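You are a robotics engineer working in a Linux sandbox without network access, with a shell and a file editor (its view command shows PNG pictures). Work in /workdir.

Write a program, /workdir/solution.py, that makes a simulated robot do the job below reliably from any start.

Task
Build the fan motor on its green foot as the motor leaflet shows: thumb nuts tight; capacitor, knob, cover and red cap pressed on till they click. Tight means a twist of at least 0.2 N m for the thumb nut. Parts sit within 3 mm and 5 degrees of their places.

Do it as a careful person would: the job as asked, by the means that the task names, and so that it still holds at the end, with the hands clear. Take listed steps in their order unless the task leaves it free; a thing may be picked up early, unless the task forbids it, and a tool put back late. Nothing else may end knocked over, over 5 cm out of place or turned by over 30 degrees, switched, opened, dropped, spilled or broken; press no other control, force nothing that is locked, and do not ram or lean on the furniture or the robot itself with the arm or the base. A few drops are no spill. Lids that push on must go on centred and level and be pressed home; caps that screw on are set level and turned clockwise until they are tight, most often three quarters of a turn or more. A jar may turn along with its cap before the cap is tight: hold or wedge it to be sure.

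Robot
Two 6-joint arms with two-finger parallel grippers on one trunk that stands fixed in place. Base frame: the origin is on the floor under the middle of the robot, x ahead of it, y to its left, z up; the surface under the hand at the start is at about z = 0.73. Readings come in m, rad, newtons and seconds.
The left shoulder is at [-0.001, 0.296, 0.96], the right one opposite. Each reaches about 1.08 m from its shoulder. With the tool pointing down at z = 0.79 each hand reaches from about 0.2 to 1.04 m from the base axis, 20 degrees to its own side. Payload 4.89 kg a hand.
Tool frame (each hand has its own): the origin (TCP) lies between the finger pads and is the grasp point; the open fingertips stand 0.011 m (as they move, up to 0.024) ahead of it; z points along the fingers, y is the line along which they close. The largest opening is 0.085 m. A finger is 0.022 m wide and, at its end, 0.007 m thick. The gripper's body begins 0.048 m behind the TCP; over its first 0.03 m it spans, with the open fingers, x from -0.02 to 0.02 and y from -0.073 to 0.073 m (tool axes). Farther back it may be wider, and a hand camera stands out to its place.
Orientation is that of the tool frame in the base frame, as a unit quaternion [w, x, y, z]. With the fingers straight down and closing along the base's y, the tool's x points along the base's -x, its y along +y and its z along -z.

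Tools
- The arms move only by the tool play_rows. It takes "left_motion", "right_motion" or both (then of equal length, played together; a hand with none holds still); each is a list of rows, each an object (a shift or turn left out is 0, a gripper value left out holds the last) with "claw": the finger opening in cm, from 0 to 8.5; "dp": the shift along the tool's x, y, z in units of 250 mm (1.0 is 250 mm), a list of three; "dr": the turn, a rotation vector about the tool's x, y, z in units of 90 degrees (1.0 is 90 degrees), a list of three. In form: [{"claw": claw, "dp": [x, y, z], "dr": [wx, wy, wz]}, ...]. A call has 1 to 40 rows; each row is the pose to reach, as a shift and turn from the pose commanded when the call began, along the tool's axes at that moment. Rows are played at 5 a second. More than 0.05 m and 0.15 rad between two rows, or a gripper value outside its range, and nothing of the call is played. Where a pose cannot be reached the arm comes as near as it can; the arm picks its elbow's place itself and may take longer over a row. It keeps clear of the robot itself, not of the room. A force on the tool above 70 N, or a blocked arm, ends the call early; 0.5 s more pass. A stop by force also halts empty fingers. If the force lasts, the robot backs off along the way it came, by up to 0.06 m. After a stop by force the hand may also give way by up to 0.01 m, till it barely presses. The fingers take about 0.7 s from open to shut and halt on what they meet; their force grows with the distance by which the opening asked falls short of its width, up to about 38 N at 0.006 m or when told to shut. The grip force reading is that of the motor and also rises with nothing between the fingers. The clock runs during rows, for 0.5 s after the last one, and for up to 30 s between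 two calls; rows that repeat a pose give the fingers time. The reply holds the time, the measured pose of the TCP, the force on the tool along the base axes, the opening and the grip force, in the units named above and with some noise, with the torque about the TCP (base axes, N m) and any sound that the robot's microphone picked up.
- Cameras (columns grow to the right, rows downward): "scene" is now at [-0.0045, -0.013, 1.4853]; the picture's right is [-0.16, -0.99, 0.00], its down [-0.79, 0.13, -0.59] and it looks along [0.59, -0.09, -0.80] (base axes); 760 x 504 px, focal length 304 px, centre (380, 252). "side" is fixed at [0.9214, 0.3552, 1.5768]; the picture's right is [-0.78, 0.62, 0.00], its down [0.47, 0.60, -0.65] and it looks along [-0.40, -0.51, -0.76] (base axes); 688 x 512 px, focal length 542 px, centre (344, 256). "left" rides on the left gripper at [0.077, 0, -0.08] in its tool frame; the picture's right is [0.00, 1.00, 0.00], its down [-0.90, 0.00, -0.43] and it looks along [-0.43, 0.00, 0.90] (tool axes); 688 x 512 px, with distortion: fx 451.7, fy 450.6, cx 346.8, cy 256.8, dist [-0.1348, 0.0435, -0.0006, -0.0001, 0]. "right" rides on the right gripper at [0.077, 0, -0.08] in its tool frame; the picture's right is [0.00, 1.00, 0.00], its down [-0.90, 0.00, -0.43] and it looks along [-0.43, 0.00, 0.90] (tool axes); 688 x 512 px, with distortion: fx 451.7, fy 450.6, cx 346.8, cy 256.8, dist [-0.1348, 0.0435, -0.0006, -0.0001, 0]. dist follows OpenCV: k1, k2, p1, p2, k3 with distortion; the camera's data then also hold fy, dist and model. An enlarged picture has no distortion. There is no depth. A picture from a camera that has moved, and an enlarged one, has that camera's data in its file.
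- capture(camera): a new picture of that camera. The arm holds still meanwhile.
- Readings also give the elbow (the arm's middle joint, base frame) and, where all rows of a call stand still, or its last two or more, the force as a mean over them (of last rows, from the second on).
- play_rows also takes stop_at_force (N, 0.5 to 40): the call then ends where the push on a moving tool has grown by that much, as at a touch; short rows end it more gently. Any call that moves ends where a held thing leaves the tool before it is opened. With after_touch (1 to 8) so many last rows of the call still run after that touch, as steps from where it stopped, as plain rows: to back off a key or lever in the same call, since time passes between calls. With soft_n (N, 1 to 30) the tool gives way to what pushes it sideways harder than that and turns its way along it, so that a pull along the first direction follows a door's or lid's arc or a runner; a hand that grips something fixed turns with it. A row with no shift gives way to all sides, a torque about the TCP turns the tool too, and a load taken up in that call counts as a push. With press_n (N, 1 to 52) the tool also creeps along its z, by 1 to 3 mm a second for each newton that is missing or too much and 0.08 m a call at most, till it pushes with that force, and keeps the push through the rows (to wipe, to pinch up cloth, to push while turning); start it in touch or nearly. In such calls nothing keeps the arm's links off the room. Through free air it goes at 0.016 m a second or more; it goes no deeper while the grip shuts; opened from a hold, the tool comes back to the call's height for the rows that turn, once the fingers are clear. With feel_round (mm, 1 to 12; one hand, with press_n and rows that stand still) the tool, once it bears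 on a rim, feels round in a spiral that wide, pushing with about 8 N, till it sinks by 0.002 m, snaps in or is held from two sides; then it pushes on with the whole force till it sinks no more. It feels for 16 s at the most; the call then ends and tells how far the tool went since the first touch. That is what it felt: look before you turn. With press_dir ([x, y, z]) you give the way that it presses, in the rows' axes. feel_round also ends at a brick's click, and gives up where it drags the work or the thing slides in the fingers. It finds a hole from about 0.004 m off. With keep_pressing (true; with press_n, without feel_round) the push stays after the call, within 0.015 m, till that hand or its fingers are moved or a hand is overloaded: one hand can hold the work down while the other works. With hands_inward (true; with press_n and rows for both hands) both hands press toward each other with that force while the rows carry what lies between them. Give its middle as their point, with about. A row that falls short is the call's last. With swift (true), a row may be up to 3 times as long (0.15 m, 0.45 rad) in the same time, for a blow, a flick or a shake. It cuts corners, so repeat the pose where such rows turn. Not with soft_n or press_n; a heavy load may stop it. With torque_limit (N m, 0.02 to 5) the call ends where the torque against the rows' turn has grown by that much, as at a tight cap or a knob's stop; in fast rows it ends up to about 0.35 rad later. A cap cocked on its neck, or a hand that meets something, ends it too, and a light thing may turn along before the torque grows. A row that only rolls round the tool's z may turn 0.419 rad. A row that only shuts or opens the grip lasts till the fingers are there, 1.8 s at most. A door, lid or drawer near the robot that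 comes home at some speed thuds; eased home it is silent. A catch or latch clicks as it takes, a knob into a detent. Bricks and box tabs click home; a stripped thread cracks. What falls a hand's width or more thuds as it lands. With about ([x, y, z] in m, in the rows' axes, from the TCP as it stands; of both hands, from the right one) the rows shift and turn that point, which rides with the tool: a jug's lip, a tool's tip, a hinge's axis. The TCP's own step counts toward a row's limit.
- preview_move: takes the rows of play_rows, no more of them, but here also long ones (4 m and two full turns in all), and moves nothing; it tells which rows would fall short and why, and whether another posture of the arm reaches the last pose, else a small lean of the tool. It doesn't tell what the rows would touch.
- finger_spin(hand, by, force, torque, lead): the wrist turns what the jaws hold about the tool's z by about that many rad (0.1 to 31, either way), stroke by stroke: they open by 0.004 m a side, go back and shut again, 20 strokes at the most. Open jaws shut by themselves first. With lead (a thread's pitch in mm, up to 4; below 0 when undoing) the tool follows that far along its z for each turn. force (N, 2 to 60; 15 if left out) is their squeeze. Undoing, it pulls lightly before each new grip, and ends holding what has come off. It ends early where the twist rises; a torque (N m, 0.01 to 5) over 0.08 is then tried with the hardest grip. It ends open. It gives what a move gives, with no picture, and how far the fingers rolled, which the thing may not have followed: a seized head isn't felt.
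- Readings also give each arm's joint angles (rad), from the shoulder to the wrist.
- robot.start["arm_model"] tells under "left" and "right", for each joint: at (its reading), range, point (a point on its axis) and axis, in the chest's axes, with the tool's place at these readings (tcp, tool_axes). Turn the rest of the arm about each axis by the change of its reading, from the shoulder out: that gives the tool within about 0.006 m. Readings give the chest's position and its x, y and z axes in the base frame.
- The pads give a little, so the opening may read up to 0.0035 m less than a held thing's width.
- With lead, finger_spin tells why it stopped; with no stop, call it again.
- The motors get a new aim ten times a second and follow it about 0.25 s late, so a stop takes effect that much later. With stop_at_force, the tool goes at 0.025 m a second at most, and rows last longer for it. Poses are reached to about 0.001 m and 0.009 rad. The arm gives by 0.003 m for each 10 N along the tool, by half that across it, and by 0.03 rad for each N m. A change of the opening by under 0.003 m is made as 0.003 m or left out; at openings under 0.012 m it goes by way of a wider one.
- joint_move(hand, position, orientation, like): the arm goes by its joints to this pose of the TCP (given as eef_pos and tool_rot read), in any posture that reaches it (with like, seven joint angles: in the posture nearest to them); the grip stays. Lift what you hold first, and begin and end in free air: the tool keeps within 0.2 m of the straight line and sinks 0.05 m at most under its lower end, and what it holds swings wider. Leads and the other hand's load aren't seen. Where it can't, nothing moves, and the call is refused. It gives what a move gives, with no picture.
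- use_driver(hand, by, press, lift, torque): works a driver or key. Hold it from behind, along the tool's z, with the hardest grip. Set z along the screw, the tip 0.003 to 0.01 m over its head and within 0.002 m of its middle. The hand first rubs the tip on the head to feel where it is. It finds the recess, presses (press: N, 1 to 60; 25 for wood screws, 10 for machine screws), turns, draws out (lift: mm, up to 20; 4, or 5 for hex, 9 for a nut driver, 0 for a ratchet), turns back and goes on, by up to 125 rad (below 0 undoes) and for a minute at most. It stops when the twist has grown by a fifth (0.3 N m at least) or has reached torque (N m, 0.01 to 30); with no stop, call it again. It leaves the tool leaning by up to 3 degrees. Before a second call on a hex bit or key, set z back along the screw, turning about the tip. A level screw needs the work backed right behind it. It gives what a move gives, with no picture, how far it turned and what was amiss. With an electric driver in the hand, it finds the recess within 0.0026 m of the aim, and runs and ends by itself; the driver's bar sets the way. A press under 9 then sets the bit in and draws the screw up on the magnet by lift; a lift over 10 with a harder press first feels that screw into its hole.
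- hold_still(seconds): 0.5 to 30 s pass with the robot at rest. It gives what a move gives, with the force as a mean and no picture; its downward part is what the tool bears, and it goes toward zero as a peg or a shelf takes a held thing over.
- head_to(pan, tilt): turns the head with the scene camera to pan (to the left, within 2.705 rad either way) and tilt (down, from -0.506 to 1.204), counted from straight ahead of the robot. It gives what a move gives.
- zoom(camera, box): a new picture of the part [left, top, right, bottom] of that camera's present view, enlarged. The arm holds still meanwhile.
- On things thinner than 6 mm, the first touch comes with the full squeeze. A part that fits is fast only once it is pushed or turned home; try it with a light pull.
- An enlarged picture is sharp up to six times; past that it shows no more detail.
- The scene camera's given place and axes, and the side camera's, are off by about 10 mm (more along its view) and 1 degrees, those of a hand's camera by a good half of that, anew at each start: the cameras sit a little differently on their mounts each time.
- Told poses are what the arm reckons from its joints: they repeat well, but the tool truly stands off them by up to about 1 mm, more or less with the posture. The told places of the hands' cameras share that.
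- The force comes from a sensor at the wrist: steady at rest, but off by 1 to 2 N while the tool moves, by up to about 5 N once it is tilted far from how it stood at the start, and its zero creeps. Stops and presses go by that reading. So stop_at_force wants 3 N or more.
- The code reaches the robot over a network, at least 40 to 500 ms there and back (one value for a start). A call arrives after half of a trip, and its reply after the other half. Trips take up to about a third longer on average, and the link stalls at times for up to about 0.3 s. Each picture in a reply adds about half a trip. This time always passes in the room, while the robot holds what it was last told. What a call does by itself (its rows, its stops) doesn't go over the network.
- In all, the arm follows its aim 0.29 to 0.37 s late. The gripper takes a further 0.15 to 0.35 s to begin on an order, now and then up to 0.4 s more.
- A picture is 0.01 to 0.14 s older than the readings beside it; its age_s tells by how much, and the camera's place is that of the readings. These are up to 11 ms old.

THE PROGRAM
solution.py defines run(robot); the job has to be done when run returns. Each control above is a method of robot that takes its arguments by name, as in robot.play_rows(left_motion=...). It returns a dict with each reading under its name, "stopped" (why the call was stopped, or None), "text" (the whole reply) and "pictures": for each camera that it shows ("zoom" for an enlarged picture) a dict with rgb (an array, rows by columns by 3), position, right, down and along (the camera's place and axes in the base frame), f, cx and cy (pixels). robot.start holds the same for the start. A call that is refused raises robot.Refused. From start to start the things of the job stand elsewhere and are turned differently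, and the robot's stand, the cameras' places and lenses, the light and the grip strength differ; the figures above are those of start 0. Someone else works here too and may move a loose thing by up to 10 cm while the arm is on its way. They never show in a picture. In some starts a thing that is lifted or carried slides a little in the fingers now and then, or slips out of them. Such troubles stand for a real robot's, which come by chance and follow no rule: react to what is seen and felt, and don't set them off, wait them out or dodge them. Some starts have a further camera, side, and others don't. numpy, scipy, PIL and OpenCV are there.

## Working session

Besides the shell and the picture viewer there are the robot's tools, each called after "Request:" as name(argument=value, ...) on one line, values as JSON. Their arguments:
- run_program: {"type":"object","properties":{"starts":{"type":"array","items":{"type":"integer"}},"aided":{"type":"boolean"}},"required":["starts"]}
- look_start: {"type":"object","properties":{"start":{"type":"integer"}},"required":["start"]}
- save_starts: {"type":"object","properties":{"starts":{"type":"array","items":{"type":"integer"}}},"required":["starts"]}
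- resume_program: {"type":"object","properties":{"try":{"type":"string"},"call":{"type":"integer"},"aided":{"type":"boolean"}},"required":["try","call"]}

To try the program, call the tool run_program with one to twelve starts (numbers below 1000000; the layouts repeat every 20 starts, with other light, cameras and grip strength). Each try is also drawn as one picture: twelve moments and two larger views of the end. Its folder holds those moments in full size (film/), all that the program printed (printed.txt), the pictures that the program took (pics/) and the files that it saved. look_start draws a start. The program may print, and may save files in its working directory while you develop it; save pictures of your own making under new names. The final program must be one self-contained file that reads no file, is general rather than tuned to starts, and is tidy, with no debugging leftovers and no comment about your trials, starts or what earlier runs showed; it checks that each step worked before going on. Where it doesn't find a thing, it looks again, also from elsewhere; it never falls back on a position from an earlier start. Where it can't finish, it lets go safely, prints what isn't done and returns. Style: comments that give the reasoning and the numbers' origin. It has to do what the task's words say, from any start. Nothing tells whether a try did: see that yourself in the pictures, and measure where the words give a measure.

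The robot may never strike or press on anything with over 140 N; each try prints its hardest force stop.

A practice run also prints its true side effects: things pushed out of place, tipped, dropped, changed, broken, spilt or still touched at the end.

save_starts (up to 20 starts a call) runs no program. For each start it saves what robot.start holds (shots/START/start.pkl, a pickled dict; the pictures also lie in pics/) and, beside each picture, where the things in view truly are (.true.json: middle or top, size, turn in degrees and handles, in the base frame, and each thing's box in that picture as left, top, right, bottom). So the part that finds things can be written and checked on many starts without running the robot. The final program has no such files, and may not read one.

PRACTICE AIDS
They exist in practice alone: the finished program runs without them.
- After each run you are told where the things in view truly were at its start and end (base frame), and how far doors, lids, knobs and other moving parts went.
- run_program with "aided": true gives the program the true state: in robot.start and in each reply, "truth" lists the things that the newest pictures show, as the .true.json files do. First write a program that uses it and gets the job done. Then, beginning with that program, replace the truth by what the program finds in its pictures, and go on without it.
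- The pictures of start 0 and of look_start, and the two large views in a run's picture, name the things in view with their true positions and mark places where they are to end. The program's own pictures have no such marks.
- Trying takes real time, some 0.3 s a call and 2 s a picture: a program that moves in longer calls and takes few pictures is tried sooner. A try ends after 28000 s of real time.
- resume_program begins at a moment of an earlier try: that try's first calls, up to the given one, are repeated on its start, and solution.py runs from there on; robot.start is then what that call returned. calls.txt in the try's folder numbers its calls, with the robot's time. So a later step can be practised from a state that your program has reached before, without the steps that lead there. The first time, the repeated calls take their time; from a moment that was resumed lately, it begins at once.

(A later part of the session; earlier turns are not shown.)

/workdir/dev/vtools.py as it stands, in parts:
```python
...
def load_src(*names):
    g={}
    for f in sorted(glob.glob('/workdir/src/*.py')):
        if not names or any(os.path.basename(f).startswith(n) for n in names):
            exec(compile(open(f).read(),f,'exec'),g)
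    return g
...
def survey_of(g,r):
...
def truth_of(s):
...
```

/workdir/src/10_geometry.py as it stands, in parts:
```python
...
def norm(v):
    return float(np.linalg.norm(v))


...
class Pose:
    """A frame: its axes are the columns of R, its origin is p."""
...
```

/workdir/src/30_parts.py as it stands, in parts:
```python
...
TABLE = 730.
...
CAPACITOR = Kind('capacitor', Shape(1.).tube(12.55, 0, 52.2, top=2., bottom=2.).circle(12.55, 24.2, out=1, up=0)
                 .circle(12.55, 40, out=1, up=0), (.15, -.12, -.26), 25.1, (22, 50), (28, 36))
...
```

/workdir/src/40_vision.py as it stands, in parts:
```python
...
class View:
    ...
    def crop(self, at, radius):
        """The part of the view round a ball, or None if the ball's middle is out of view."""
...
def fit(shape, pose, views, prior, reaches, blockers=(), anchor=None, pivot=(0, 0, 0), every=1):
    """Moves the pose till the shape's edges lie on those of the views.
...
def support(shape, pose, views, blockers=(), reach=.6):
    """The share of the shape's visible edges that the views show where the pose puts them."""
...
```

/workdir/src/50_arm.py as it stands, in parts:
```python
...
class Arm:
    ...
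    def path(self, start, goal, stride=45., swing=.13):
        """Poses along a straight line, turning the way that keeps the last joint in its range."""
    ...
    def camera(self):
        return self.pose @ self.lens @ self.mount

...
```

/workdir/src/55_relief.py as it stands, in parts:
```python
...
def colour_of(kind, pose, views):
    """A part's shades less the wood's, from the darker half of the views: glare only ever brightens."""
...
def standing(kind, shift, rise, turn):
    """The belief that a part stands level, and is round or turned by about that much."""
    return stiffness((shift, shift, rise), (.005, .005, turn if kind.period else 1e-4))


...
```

```bash
cd /workdir; cat dev/prep.py dev/vtools.py dev/t13.py dev/t14.py dev/dv.py dev/t11.py; cat shots/0/pics/*scene*.true.json | head -c 1500
```

```text
import sys;sys.path.insert(0,'dev')
from vtools import *
G=load_src();globals().update(G)
np.set_printoptions(precision=2,suppress=True,linewidth=200)
out=pickle.load(open('dev/mounts2.pkl','rb')) if os.path.exists('dev/mounts2.pkl') else {}
for r in sorted(os.path.dirname(p) for p in glob.glob('runs/*/cal.pkl')):
    if r in out and len(sys.argv)<2: continue
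    S=load_views(G,r+'/survey.pkl');C=load_views(G,r+'/cal.pkl')
    plate=find_foot(S);out[r]={}
    for side in ('left','right'):
        t=time.time()
        V=[v for v in C if v.side==side and v.f>450]
        V+=[v for v in S if v.side==side and v.inside(v.project(plate.p)[0],60)]
        m0=Pose()
        c=[calibrate(V,plate@upright((0,0,0),k)@Pose((0,44.55,0)),m0,[18,14,12,10,8,6,5,4,3]) for k in (0,PI)]
        def sc(fm):
            for v in V: v.camera=v.told@fm[1]
            return support(FOOT,fm[0],V,reach=1.5)
        ss=[sc(x) for x in c]
        f,m=calibrate(V,*c[np.argmax(ss)],[3,2,2,1.5,1,.7,.5,.5])
        s=support(FOOT,f,V)
        for v in V: v.camera=v.told@m
        print(r[5:],side,len(V),np.array(ss),f.p,round(math.degrees(f.yaw),2),m.p,np.degrees(rotvec(m.R)),round(s,2),round(support(PADS,V[-1].tool,V[-1:],reach=.3),2),round(time.time()-t,1))
        out[r][side]=((f.p,f.R),(m.p,m.R))
pickle.dump(out,open('dev/mounts2.pkl','wb'))
import sys,pickle,glob,json,os,time
def load_src(*names):
    g={}
    for f in sorted(glob.glob('/workdir/src/*.py')):
        if not names or any(os.path.basename(f).startswith(n) for n in names):
            exec(compile(open(f).read(),f,'exec'),g)
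    return g
def draw(view,items,blockers=(),scale=1):
    import cv2,numpy as np
    im=cv2.resize(view.rgb,None,fx=scale,fy=scale,interpolation=cv2.INTER_CUBIC) if scale!=1 else view.rgb.copy()
    cols=[(0,255,0),(255,0,255),(0,255,255),(255,0,0),(0,0,255)]
    for k,(sh,po) in enumerate(items):
        _,px,_,_,w=view.edges(sh,po,blockers)
        for u,v in (px+.5)*scale-.5: cv2.circle(im,(int(round(u*8)),int(round(v*8))),7,cols[k%5],-1,cv2.LINE_AA,3)
    return im
def sheet(ims,name,cols=2,size=None):
    import cv2,numpy as np
    size=size or (ims[0].shape[1],ims[0].shape[0])
    ims=[cv2.resize(i,size,interpolation=cv2.INTER_AREA) for i in ims]
    while len(ims)%cols: ims.append(ims[0]*0)
    cv2.imwrite('/workdir/pics/'+name+'.png',np.vstack([np.hstack(ims[i:i+cols]) for i in range(0,len(ims),cols)])[...,::-1])
def load_views(g,path):
    out=[]
    for d in pickle.load(open(path,'rb')):
        tool=g['Pose'](*d['tool']);told=g['Pose'](*d['told'])
        v=g['View'](d['rgb'],told,d['f'],d['centre'],[(g['hand_shape'](round(d['opening']),False),tool)])
        v.told,v.tool,v.opening,v.side=told,tool,d['opening'],d['side'];out.append(v)
    return out
def survey_of(g,r):
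    M=pickle.load(open('/workdir/dev/mounts2.pkl','rb'))
    if isinstance(r,int): r=[k for k in M if k.endswith('_start%d'%r)][-1]
    S=load_views(g,'/workdir/'+r+'/survey.pkl');P=g['Pose']
    mid=(M[r]['left'][0][0]+M[r]['right'][0][0])/2;mid[2]=730
    for v in S:
        b=mid-M[r][v.side][0][0]
        v.camera=(v.told@P(*M[r][v.side][1])).shifted(b);v.blockers=[(v.blockers[0][0],v.tool.shifted(b))]
    import types,numpy as np
    foot=P(mid,M[r]['right'][0][1]);gx,gy=np.meshgrid(np.arange(-200,200,5.),np.arange(-450,250,5.));pts=foot(np.column_stack([gx.ravel(),gy.ravel(),0*gx.ravel()]))
    for side in('left','right'):
        V=[v for v in S if v.side==side];arm=types.SimpleNamespace(wood=np.median(np.vstack([g['colours_at'](v,pts) for v in V]),0))
        for v in V: v.arm=arm
    return S,foot
def topmap(pts,foot,scale=.8,low=(-280,-640),high=(420,360)):
    import cv2,numpy as np
    H,W=int((high[0]-low[0])*scale),int((high[1]-low[1])*scale)
    im=np.zeros((H,W,3),np.uint8);pts=pts[np.argsort(pts[:,2])]
    col=cv2.applyColorMap(np.uint8(np.clip(np.sqrt(np.maximum(pts[:,2:]-730,0)/280),0,1)*255),cv2.COLORMAP_TURBO)[:,0,::-1]
    r=((high[0]-(pts[:,0]-foot.p[0]))*scale).astype(int);c=((high[1]-(pts[:,1]-foot.p[1]))*scale).astype(int)
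    ok=(r>=0)&(r<H-1)&(c>=0)&(c<W-1)
    for a,b in((0,0),(0,1),(1,0),(1,1)): im[r[ok]+a,c[ok]+b]=col[ok]
    return im
NAMES={'ball bearing':'bearing','wound stator':'stator','shaft sleeve':'sleeve','dust collar':'collar','fan wheel':'fan','shaft cap':'red cap'}
def truth_of(s):
    import numpy as np
    out=[]
    for f in glob.glob(f'/workdir/shots/{s%20}/pics/*.true.json'):
        for t in json.load(open(f))['things']:
            n=NAMES.get(t['name'],t['name']);c=np.array(t['centre'])*1000
            if not any(n==m and np.linalg.norm(c-d)<5 for m,d,_ in out): out.append((n,c,t['tilt']))
    return out
import sys;sys.path.insert(0,'dev')
from vtools import *
G=load_src();globals().update(G)
np.set_printoptions(precision=2,suppress=True,linewidth=200)
cols={}
for s in sys.argv[1:]:
    S,foot=survey_of(G,int(s));T=truth_of(int(s));t=time.time()
    sv=Survey(S,foot.p+(-290,-620,0),foot.p+(420,380,0));t1=time.time()
    b=Bench();b.foot=foot
    left=b.identify(sv,[st.kind for st in STEPS])
    print(s,'missing',[k.name for k in left],f'{t1-t:.0f}+{time.time()-t1:.0f}s',' '.join(f'{th.merit:.2f}' for th in b.things))
    for th in b.things:
        true=[x for x in T if x[0]==th.kind.name and norm(x[1]-th.middle)<9]
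        cols.setdefault(th.kind.name,[]).append(colour_of(th.kind,th.pose,sv.views_of(th.middle,th.kind.radius+8)))
        tilt=math.degrees(th.pose.tilt)
        if (not true and th.kind not in(KNOB,COVER)) or (tilt>2 and abs(tilt-90)>2) or (true and abs(true[0][2]-tilt)>3): print('   ',th.kind.name,f'{th.merit:.2f}',th.middle,round(tilt),'TRUE',true)
    pickle.dump((foot.p,foot.R,[(th.kind.name,th.pose.p,th.pose.R) for th in b.things],sv.relief()),open(f'dev/scene{s}.pkl','wb'))
for k,c in cols.items(): print(k,np.median(c,0),np.min(c,0),np.max(c,0))
import sys;sys.path.insert(0,'dev')
from vtools import *
G=load_src();globals().update(G)
np.set_printoptions(precision=2,suppress=True,linewidth=200)
ims=[]
for s,kind,at in ((0,SLEEVE,(454,-495,735)),(0,CAP,(724,-425,736)),(6,NUT,(534,-358,737)),(7,KNOB,(358,-390,738)),(19,NUT,(421,-526,737)),(2,NUT,(734,-205,740)),(1,NUT,(340,-80,742)),(8,ROTOR,(594,152,751)),(13,ROTOR,(869,180,767)),(10,BEARING,(631,-314,741))):
    S,foot=survey_of(G,s);at=vec(*at)
    V=[w for w in (v.crop(at,kind.radius+8) for v in sorted(S,key=lambda v:norm(v.camera.p-at))) if w][:8]
    p=fit(kind.shape,Pose(at-kind.middle),V[:6],standing(kind,4,1.5,.2),(3,2,1,1),pivot=kind.middle)
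    print(s,kind.name,len(V),round(support(kind.shape,p,V[:6],reach=1.),2),colour_of(kind,p,V[:6]),kind.colour,round(colour_match(kind,p,V[:6]),2))
    ims+=[v.rgb for v in V]+[V[0].rgb*0]*(8-len(V))
sheet(ims,'t',8,(150,150))
import sys,glob,cv2,numpy as np,os
# dv.py [run] a b c-d ... : contact sheet of dbg pictures
args=sys.argv[1:]
run=sorted(glob.glob('/workdir/runs/*'))[-1]
if args and args[0].startswith('r'): run=glob.glob('/workdir/runs/%03d_*'%int(args[0][1:]))[0];args=args[1:]
fs=sorted(glob.glob(run+'/dbg/*'))
if not args: print(' '.join(os.path.basename(f)[:-4] for f in fs));sys.exit()
sel=[]
for a in args:
    if a[0].isdigit():
        lo,_,hi=a.partition('-');sel+=[f for f in fs if int(lo)<=int(os.path.basename(f)[:3])<=int(hi or lo)]
    elif a[0]=='-': sel+=fs[int(a):]
    else: sel+=[f for f in fs if a in os.path.basename(f)]
cols=2 if len(sel)<=4 else 3 if len(sel)<=9 else 4
size={2:(688,512),3:(500,372),4:(380,283)}[cols]
ims=[cv2.resize(cv2.imread(f),size,interpolation=cv2.INTER_AREA) for f in sel]
while len(ims)%cols: ims.append(ims[0]*0)
cv2.imwrite('/workdir/pics/t.png',np.vstack([np.hstack(ims[i:i+cols]) for i in range(0,len(ims),cols)]))
import sys;sys.path.insert(0,'dev')
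from vtools import *
G=load_src();globals().update(G)
import resource
ims=[]
for s in sys.argv[1:]:
    S,foot=survey_of(G,int(s))
    t=time.time()
    sv=Survey(S,foot.p+(-270,-620,0),foot.p+(420,340,0));t1=time.time()
    pts=sv.relief();print(t1-t,time.time()-t1,len(pts),resource.getrusage(0).ru_maxrss//1024)
    ims.append(topmap(pts,foot));del sv
sheet(ims,'t',2)
{"time_s": 0.0, "things": [{"name": "black end shield", "centre": [0.391, 0.002, 0.742], "size": [0.084, 0.084, 0.024], "yaw": -116.0, "tilt": 0, "foot_top_z": [0.73, 0.754], "box": [331, 282, 368, 319]}, {"name": "ball bearing", "centre": [0.646, -0.306, 0.745], "size": [0.032, 0.032, 0.01], "yaw": -15.0, "tilt": 0, "foot_top_z": [0.74, 0.75], "box": [430, 211, 440, 220]}, {"name": "wound stator", "centre": [0.425, 0.189, 0.751], "size": [0.081, 0.081, 0.042], "yaw": -97.0, "tilt": 0, "foot_top_z": [0.73, 0.772], "box": [260, 283, 295, 314]}, {"name": "rotor", "centre": [0.662, -0.029, 0.792], "size": [0.044, 0.042, 0.125], "yaw": 30.0, "tilt": 0, "foot_top_z": [0.73, 0.855], "box": [342, 197, 356, 227]}, {"name": "shaft sleeve", "centre": [0.454, -0.495, 0.735], "size": [0.02, 0.02, 0.01], "yaw": -92.0, "tilt": 0, "foot_top_z": [0.73, 0.74], "box": [510, 253, 518, 260]}, {"name": "ball bearing", "centre": [0.689, -0.151, 0.735], "size": [0.032, 0.032, 0.01], "yaw": -7.0, "tilt": 0, "foot_top_z": [0.73, 0.74], "box": [381, 210, 391, 219]}, {"name": "silver end shield", "centre": [0.531, 0.122, 0.751], "size": [0.084, 0.084, 0.042], "yaw": -5.0, "tilt": 0, "foot_top_z": [0.73, 0.772], "box": [287, 248, 319, 279]}, {"name": "dust collar", "centre": [0.42, -0.166, 0.734], "size": [0.03, 0.03, 0.008], "yaw": 48.0, "tilt": 0, "foot_top_z": [0.73, 0.738], "box": [403, 278, 414, 288]}, {"name": "fan wheel", "centre":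 [0.664, 0.177, 0.74], "size": [0.113, 0.119, 0.02], "yaw": -91.0,
```

View /workdir/start0/pics/000_side.png

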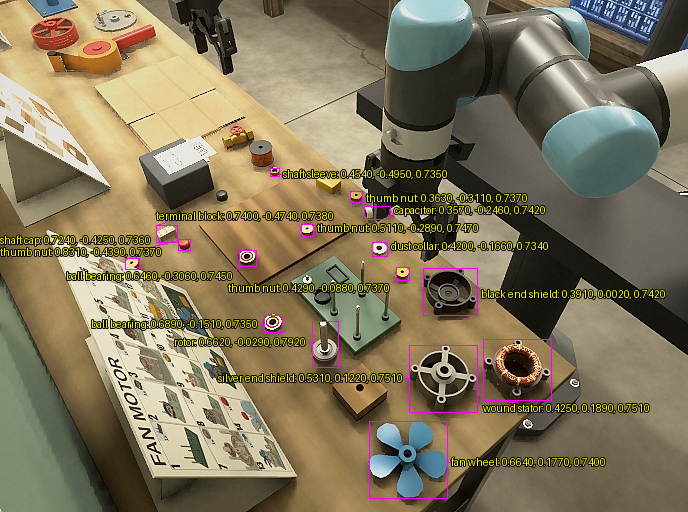

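```bash
cd /workdir; cat > dev/t15.py <<'E'
# colours and heights of all upright true things
import sys;sys.path.insert(0,'dev')
from vtools import *
G=load_src();globals().update(G)
np.set_printoptions(precision=2,suppress=True,linewidth=200)
K={k.name:k for k in G.values() if isinstance(k,Kind)}
out={}
for s in (0,1,2,6,7,8,9,10,11,12,13,19):
    S,foot=survey_of(G,s);T=truth_of(s)
    fp,fR,th,rel=pickle.load(open(f'dev/scene{s}.pkl','rb'))
    L=[(K[n],Pose(p,R)) for n,p,R in th if Pose(p,R).tilt<.05 or n=='capacitor']
    for n,c,t in T:
        if t<2 and not K[n].period and not any(k is K[n] and norm(P(k.middle)-c)<9 for k,P in L): L.append((K[n],Pose(c-K[n].middle)))
    for kind,P in L:
        at=P(kind.middle)
        V=[w for w in (v.crop(at,kind.radius+8) for v in sorted(S,key=lambda v:norm(v.camera.p-at))) if w][:6]
        if kind is not CAPACITOR: P=fit(kind.shape,P,V,standing(kind,4,1.5,.2),(3,2,1,1),pivot=kind.middle)
        out.setdefault(kind.name,[]).append([s,P.p[2]-TABLE,support(kind.shape,P,V,reach=1.),*colour_of(kind,P,V)])
for n,a in out.items():
    a=np.array(a);z=a[:,1];print(n,'z',np.sort(z).round(1),'sup',np.percentile(a[:,2],[0,50,100]))
    print('    median',np.median(a[:,3:],0),'min',a[:,3:].min(0),'max',a[:,3:].max(0))
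    if n in('thumb nut','sleeve','red cap','knob'): print('   ',' '.join(str(r) for r in a[np.argsort(a[:,3])][::max(1,len(a)//12),3:]))
E
python dev/t15.py
python - <<'E'
import pickle,numpy as np
np.set_printoptions(precision=3,suppress=True)
s=pickle.load(open('/workdir/shots/0/start.pkl','rb'))
m=s['arm_model']
for side in ('left','right'):
    print(side,{k:v for k,v in m[side].items() if k!='joints'})
    for j in m[side]['joints']: print('  ',j)
E
```

```text
rotor z [ 0.5  0.6  0.8  1.   1.2  1.3  1.5 12. ] sup [0.61 0.63 0.67]
    median [-0.32 -0.05 -0.13] min [-0.48 -0.06 -0.15] max [-0.24 -0.04 -0.11]
silver end shield z [-0.   0.1  0.1  0.3  0.5  0.5  0.5  0.5  0.7  0.8  0.9  1.3] sup [0.63 0.67 0.69]
    median [-0.31 -0.06 -0.15] min [-0.38 -0.07 -0.16] max [-0.25 -0.05 -0.13]
fan z [-0.4 -0.2 -0.1  0.1  0.1  0.2  0.3  0.4  0.5  0.5  0.8  0.9] sup [0.66 0.71 0.74]
    median [-0.07 -0.38 -0.54] min [-0.18 -0.42 -0.59] max [-0.02 -0.37 -0.52]
black end shield z [-0.   0.1  0.2  0.3  0.3  0.3  0.4  0.4  0.4  0.6  0.7  0.8] sup [0.51 0.55 0.57]
    median [-0.82 -0.04 -0.12] min [-0.9  -0.06 -0.14] max [-0.75 -0.03 -0.11]
stator z [0.4 0.6 0.8 0.9 1.  1.  1.1 1.1 1.3 1.4 1.6 1.8] sup [0.43 0.49 0.54]
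    median [-0.51  0.08  0.02] min [-0.59  0.02 -0.06] max [-0.39  0.11  0.05]
cover z [ 0.7  0.8  1.   1.1  1.2  1.2  2.9  6.  10.2 10.5 11.1] sup [0.55 0.78 0.81]
    median [-0.24  0.07  0.45] min [-0.3   0.03  0.33] max [-0.06  0.08  0.54]
capacitor z [11.5 11.7 12.  12.1 12.2 12.4 12.5 12.7 12.9 13.  22.7 27.2] sup [0.76 0.79 0.82]
    median [ 0.09 -0.11 -0.24] min [-0.22 -0.12 -0.26] max [ 0.22 -0.09 -0.21]
terminal block z [ 0.3  0.7  0.7  0.7  0.9  1.   1.1  1.1 10.8 11.1 11.2] sup [0.66 0.72 0.77]
    median [ 0.25 -0.06 -0.11] min [ 0.14 -0.07 -0.13] max [ 0.35 -0.04 -0.04]
bearing z [-0.3 -0.2  0.1  0.1  0.3  0.3  0.5  0.5  0.6  0.7  0.7  0.7  0.7  0.9  2.1  9.5 10.  10.2 10.3 10.3 10.4 10.6] sup [0.5  0.74 0.82]
    median [-0.13  0.03 -0.08] min [-0.35 -0.02 -0.14] max [ 0.12  0.05 -0.04]
collar z [0.4 0.5 0.7 0.8 0.8 0.9 0.9 1.  1.1 1.2 1.2 1.4] sup [0.71 0.74 0.78]
    median [ 0.31 -0.08 -0.19] min [ 0.27 -0.1  -0.22] max [ 0.4  -0.07 -0.16]
knob z [-0.1  0.4  0.4  0.8  0.8  0.9  0.9  1.   1.   1.4 10.4] sup [0.59 0.71 0.76]
    median [-0.55 -0.04 -0.12] min [-0.75 -0.06 -0.13] max [-0.46 -0.03 -0.09]
    [-0.75 -0.04 -0.11] [-0.73 -0.04 -0.09] [-0.68 -0.05 -0.12] [-0.65 -0.04 -0.12] [-0.62 -0.06 -0.13] [-0.55 -0.04 -0.11] [-0.54 -0.06 -0.13] [-0.51 -0.04 -0.13] [-0.47 -0.04 -0.11] [-0.46 -0.03 -0.1 ] [-0.46 -0.05 -0.12]
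thumb nut z [-0.6 -0.2  0.1  0.1  0.1  0.2  0.4  0.4  0.4  0.4  0.5  0.5  0.5  0.5  0.5  0.5  0.6  0.6  0.6  0.6  0.7  0.7  0.8  0.8  0.9  0.9  1.   1.   1.1 10.  10.1 10.1 10.1 10.3 10.3 10.4 10.4 10.5 10.5
 10.6 10.7 10.7 10.7 10.8 11.4] sup [0.56 0.65 0.72]
    median [-0.34  0.06  0.3 ] min [-0.54 -0.03  0.06] max [0.13 0.09 0.36]
    [-0.54  0.01  0.16] [-0.46  0.07  0.3 ] [-0.44  0.04  0.19] [-0.42  0.06  0.27] [-0.38  0.08  0.33] [-0.37  0.09  0.35] [-0.34  0.06  0.3 ] [-0.34  0.09  0.33] [-0.31  0.07  0.33] [-0.29  0.07  0.32] [-0.28  0.01  0.15] [-0.26  0.06  0.3 ] [-0.2   0.08  0.34] [-0.15  0.05  0.3 ] [-0.02  0.02  0.22]
sleeve z [-0.2 -0.1 -0.1 -0.   0.1  0.2  0.3  0.3  9.   9.   9.8  9.9] sup [0.59 0.65 0.73]
    median [-0.34  0.06  0.25] min [-0.67 -0.01  0.05] max [-0.07  0.08  0.33]
    [-0.67  0.08  0.33] [-0.5  -0.01  0.1 ] [-0.4   0.03  0.13] [-0.39  0.08  0.3 ] [-0.37  0.07  0.24] [-0.34  0.06  0.29] [-0.33  0.07  0.26] [-0.32  0.06  0.3 ] [-0.3   0.04  0.24] [-0.25  0.05  0.22] [-0.2   0.06  0.25] [-0.07 -0.    0.05]
red cap z [-0.5 -0.3 -0.3  0.1  0.4  0.5  0.5  0.6  0.6 10.2 10.8 10.8] sup [0.59 0.66 0.72]
    median [-0.24  0.37  0.12] min [-0.46  0.17 -0.01] max [-0.07  0.44  0.16]
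    [-0.46  0.24  0.03] [-0.3   0.44  0.16] [-0.3   0.43  0.15] [-0.29  0.41  0.14] [-0.29  0.17 -0.01] [-0.28  0.39  0.13] [-0.2   0.4   0.14] [-0.19  0.36  0.11] [-0.12  0.33  0.09] [-0.11  0.32  0.08] [-0.08  0.38  0.12] [-0.07  0.32  0.08]
left {'at': [0.45658, 0.33196, 0.0, 1.43396, 1.7661, 1.57027, 0.4571], 'range': [[-2.96706, 2.96706], [-1.65806, 1.95477], [0.0, 0.0], [0.03491, 2.86234], [-1.15192, 4.76475], [-2.96706, 2.96706], [-3.05433, 3.05433]], 'point': [[0.06, 0.42, 0.0], [-0.0008, 0.2961, 0.0], [-0.0008, 0.2961, 0.0], [0.1812, 0.3526, 0.4018], [0.5264, 0.1831, 0.3258], [0.4704, 0.0691, 0.3258], [0.5601, 0.0249, 0.2258]], 'axis': [[0.0, 0.0, -1.0], [0.441, 0.8975, 0.0], [0.0, 0.0, 0.0], [0.441, 0.8975, 0.0], [-0.441, -0.8975, 0.0], [0.8975, -0.441, 0.0003], [0.0, 0.0007, 1.0]], 'slides': [False, False, False, False, False, False, False], 'tcp': [0.5601, 0.0248, 0.0838], 'tool_axes': [[-1.0, -0.0005, 0.0], [-0.0005, 1.0, -0.0007], [0.0, -0.0007, -1.0]]}Traceback (most recent call last):
  File "<stdin>", line 7, in <module>
KeyError: 'joints'
```

```bash
cd /workdir; grep -h -i -E "heard|stopped" runs/01[0-3]_*/log.txt | cut -c1-260 | sort | uniq -c | sort -rn | head -20; grep -h -E "^(after|in hand|foot:|seen|down:)" runs/009_*/log.txt runs/010_*/log.txt runs/013_*/log.txt | cut -c1-140 | head -70
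```

```text
      9        stopped in row 1 (right hand): the force on the tool changed by as much as was asked; the commanded pose now lies on the row's line, as far along as the tool got
      8        stopped in row 2 (right hand): the force on the tool changed by as much as was asked; the commanded pose now lies on the row's line, as far along as the tool got
      2        stopped in row 3 (right hand): the torque grew by the amount asked; the commanded pose is now the measured one
      2        heard: snap | stopped in row 1 (right hand): the force on the tool changed by as much as was asked; the commanded pose now lies on the row's line, as far along as the tool got
      1        stopped in row 5 (right hand): the torque grew by the amount asked; the commanded pose is now the measured one
      1        stopped in row 3 (left hand): the force on the tool changed by as much as was asked; the commanded pose now lies on the row's line, as far along as the tool got
      1        stopped in row 2 (right hand): the torque grew by the amount asked; the commanded pose is now the measured one
      1        heard: snap | stopped in row 2 (right hand): the force on the tool changed by as much as was asked; the commanded pose now lies on the row's line, as far along as the tool got
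seen [392.11   2.08 729.85] lean [-0.02 -0.07] yaw -116.4 moved [ 1.11  0.08 -0.15] support 0.61
in hand: shift [-0.54  0.88  0.15] turn [ 0.13 -0.19 -0.03] support 0.62
foot: shift [-0.27  0.15  0.07] turn 0.05 support 0.63
down: ok False part rel. seat [0.25 0.12 1.61] force [-0.1  0.9  1. ]
after: rel. seat [ 0.81 -0.02  1.08] tilt 0.5 support 0.53
seen [ 689.94 -151.03  730.19] lean [-0.02 -0.02] yaw 0.0 moved [ 0.94 -0.03  0.19] support 0.87
in hand: shift [ 0.25  0.12 -0.24] turn [-0.04  0.18  0.  ] support 0.87
foot: shift [ 0.2  -0.7   0.21] turn -0.10 support 0.65
down: ok False part rel. seat [ 0.5  -0.17  2.04] force [0.3 0.1 0.4]
after: rel. seat [ 0.22 -0.09  1.95] tilt 0.6 support 0.88
seen [425.62 189.87 730.07] lean [-0.05  0.  ] yaw -96.6 moved [-0.18  0.37  0.07] support 0.60
in hand: shift [-0.11  0.68 -0.19] turn [ 0.12 -0.07 -0.02] support 0.56
foot: shift [-0.04  0.77  0.03] turn 0.00 support 0.65
down: ok False part rel. seat [-0.24 -0.15  1.62] force [-0.3 -0.3 -5.7]
after: rel. seat [-0.13 -0.26  0.7 ] tilt 0.3 support 0.55
seen [662.62 -28.39 729.89] lean [-0.17  0.05] yaw 0.0 moved [ 0.62  0.61 -0.11] support 0.70
in hand: shift [-0.05  0.3  -0.32] turn [ 0.58 -0.14  0.  ] support 0.67
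foot: shift [ 0.08 -0.11  0.  ] turn -0.00 support 0.54
down: ok False part rel. seat [ 0.04 -0.42  1.24] force [-0.3  0.  -2.3]
after: rel. seat [ 0.29 -0.54  0.85] tilt 0.3 support 0.72
seen [ 454.35 -495.1   730.03] lean [-0.01 -0.  ] yaw 0.0 moved [ 0.35 -0.1   0.03] support 0.81
in hand: shift [-0.59 -0.03 -0.14] turn [ 0.05 -1.48  0.02] support 0.73
foot: shift [-0.46 -0.71  0.04] turn 0.21 support 0.64
down: ok False part rel. seat [ 0.51 -0.21  2.44] force [-0.2 -0.9  0.6]
after: rel. seat [-0.13  0.28 -6.55] tilt 0.7 support 0.37
seen [ 646.57 -305.78  740.22] lean [-0.01 -0.02] yaw 0.0 moved [0.57 0.22 0.22] support 0.87
in hand: shift [-0.46  0.28 -0.47] turn [ 0.03 -0.25  0.  ] support 0.80
foot: shift [ 0.56  0.3  -0.02] turn -0.30 support 0.65
down: ok False part rel. seat [0.85 0.31 2.08] force [-0.6 -0.6  1.7]
after: rel. seat [-0.44  0.04  2.4 ] tilt 0.2 support 0.84
seen [531.62 122.51 729.76] lean [ 0.02 -0.01] yaw -4.6 moved [ 0.62  0.51 -0.24] support 0.71
in hand: shift [ 0.37  1.   -0.09] turn [-0.22 -0.21  3.39] support 0.41
foot: shift [0.26 0.36 0.02] turn -0.17 support 0.54
down: ok False part rel. seat [ 0.32 -0.12 46.38] force [-1.   0.   1.5]
in hand: shift [ 0.08 -0.23 -0.1 ] turn [ 0.21  0.34 -0.02] support 0.41
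seen [531.54 122.39 729.96] lean [-0.04 -0.01] yaw -4.6 moved [ 0.54  0.39 -0.04] support 0.72
in hand: shift [-0.01  0.77 -0.  ] turn [ 0.03  0.01 -0.02] support 0.67
foot: shift [-0.13  0.24 -0.  ] turn 0.04 support 0.52
down: ok False part rel. seat [-0.   -0.4   0.17] force [-0.4 -0.4  0. ]
after: rel. seat [-0.   -0.57 -0.08] tilt 0.2 support 0.68
seen [429.5  -87.32 730.11] lean [ 0.01 -0.03] yaw -0.0 moved [0.5  0.68 0.11] support 0.77
in hand: shift [-0.25  0.33 -0.16] turn [-0.04 -0.14 -0.  ] support 0.74
foot: shift [ 0.15 -0.8   0.02] turn -0.25 support 0.61
down: ok False part rel. seat [-0.58  0.71  6.36] force [-0.4 -0.3  1. ]
in hand: shift [ 0.19 -0.07 -0.05] turn [-0.01 -0.42 -0.  ] support 0.74
after: rel. seat [-0.51  0.3   0.78] tilt 1.2 support 0.75
seen [ 592.19 -500.49  729.99] lean [0.01 0.  ] yaw 0.0 moved [ 0.49  0.01 -0.01] support 0.69
in hand: shift [0.45 0.07 0.05] turn [ 0.01 -0.03 -0.  ] support 0.05
foot: shift [-0.81  1.06  0.05] turn 0.12 support 0.75
down: ok True part rel. seat [-0.56 -0.18 -1.3 ] force [ 0.9 -0.6  0.2]
in hand: shift [0.15 0.   0.02] turn [ 0.01 -0.06  0.  ] support 0.06
after: rel. seat [ 0.07 -0.07  2.13] tilt 0.2 support 0.10
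seen [ 333.1  -235.26  742.45] lean [35.29 83.03] yaw -0.0 moved [0.   0.34 0.15] support 0.83
in hand: shift [-0.28  0.43 -0.13] turn [-0.04 -0.71  0.41] support 0.80
foot: shift [ 0.03 -0.15  0.1 ] turn 0.21 support 0.69
down: ok False part rel. seat [-0.31 -0.11  9.89] force [ 4.   1.1 -1.5]
in hand: shift [ 0.13  0.23 -0.69] turn [-0.05  1.19  0.49] support 0.53
after: rel. seat [-0.2  -0.15 -0.41] tilt 1.4 support 0.81
seen [ 740.38 -473.56  730.12] lean [-0.   -0.04] yaw 1.8 moved [0.38 0.44 0.12] support 0.86
in hand: shift [-0.21 -0.14 -0.37] turn [-0.19 -0.24 -0.26] support 0.77
foot: shift [0.53 0.32 0.02] turn -0.24 support 0.71
down: ok False part rel. seat [-0.19 -0.42  0.2 ] force [0.8 0.  1. ]
after: rel. seat [-0.33 -0.23 -0.03] tilt 0.6 support 0.83
seen [ 384.87 -382.53  730.28] lean [-0.08 -0.03] yaw 101.7 moved [-0.13 -0.33  0.28] support 0.89
in hand: shift [-0.47  0.04 -0.56] turn [ 0.06 -0.34 -0.07] support 0.88
foot: shift [ 0.12 -0.05 -0.02] turn 0.22 support 0.77
down: ok False part rel. seat [0.78 0.59 5.37] force [0.3 0.4 1. ]
in hand: shift [ 0.01  0.11 -0.44] turn [ 0.15 -0.07  0.09] support 0.87
after: rel. seat [ 0.42 -0.46  0.25] tilt 0.7 support 0.92
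seen [ 420.69 -165.71  730.19] lean [ 0.01 -0.11] yaw -0.0 moved [0.69 0.29 0.19] support 0.89
```

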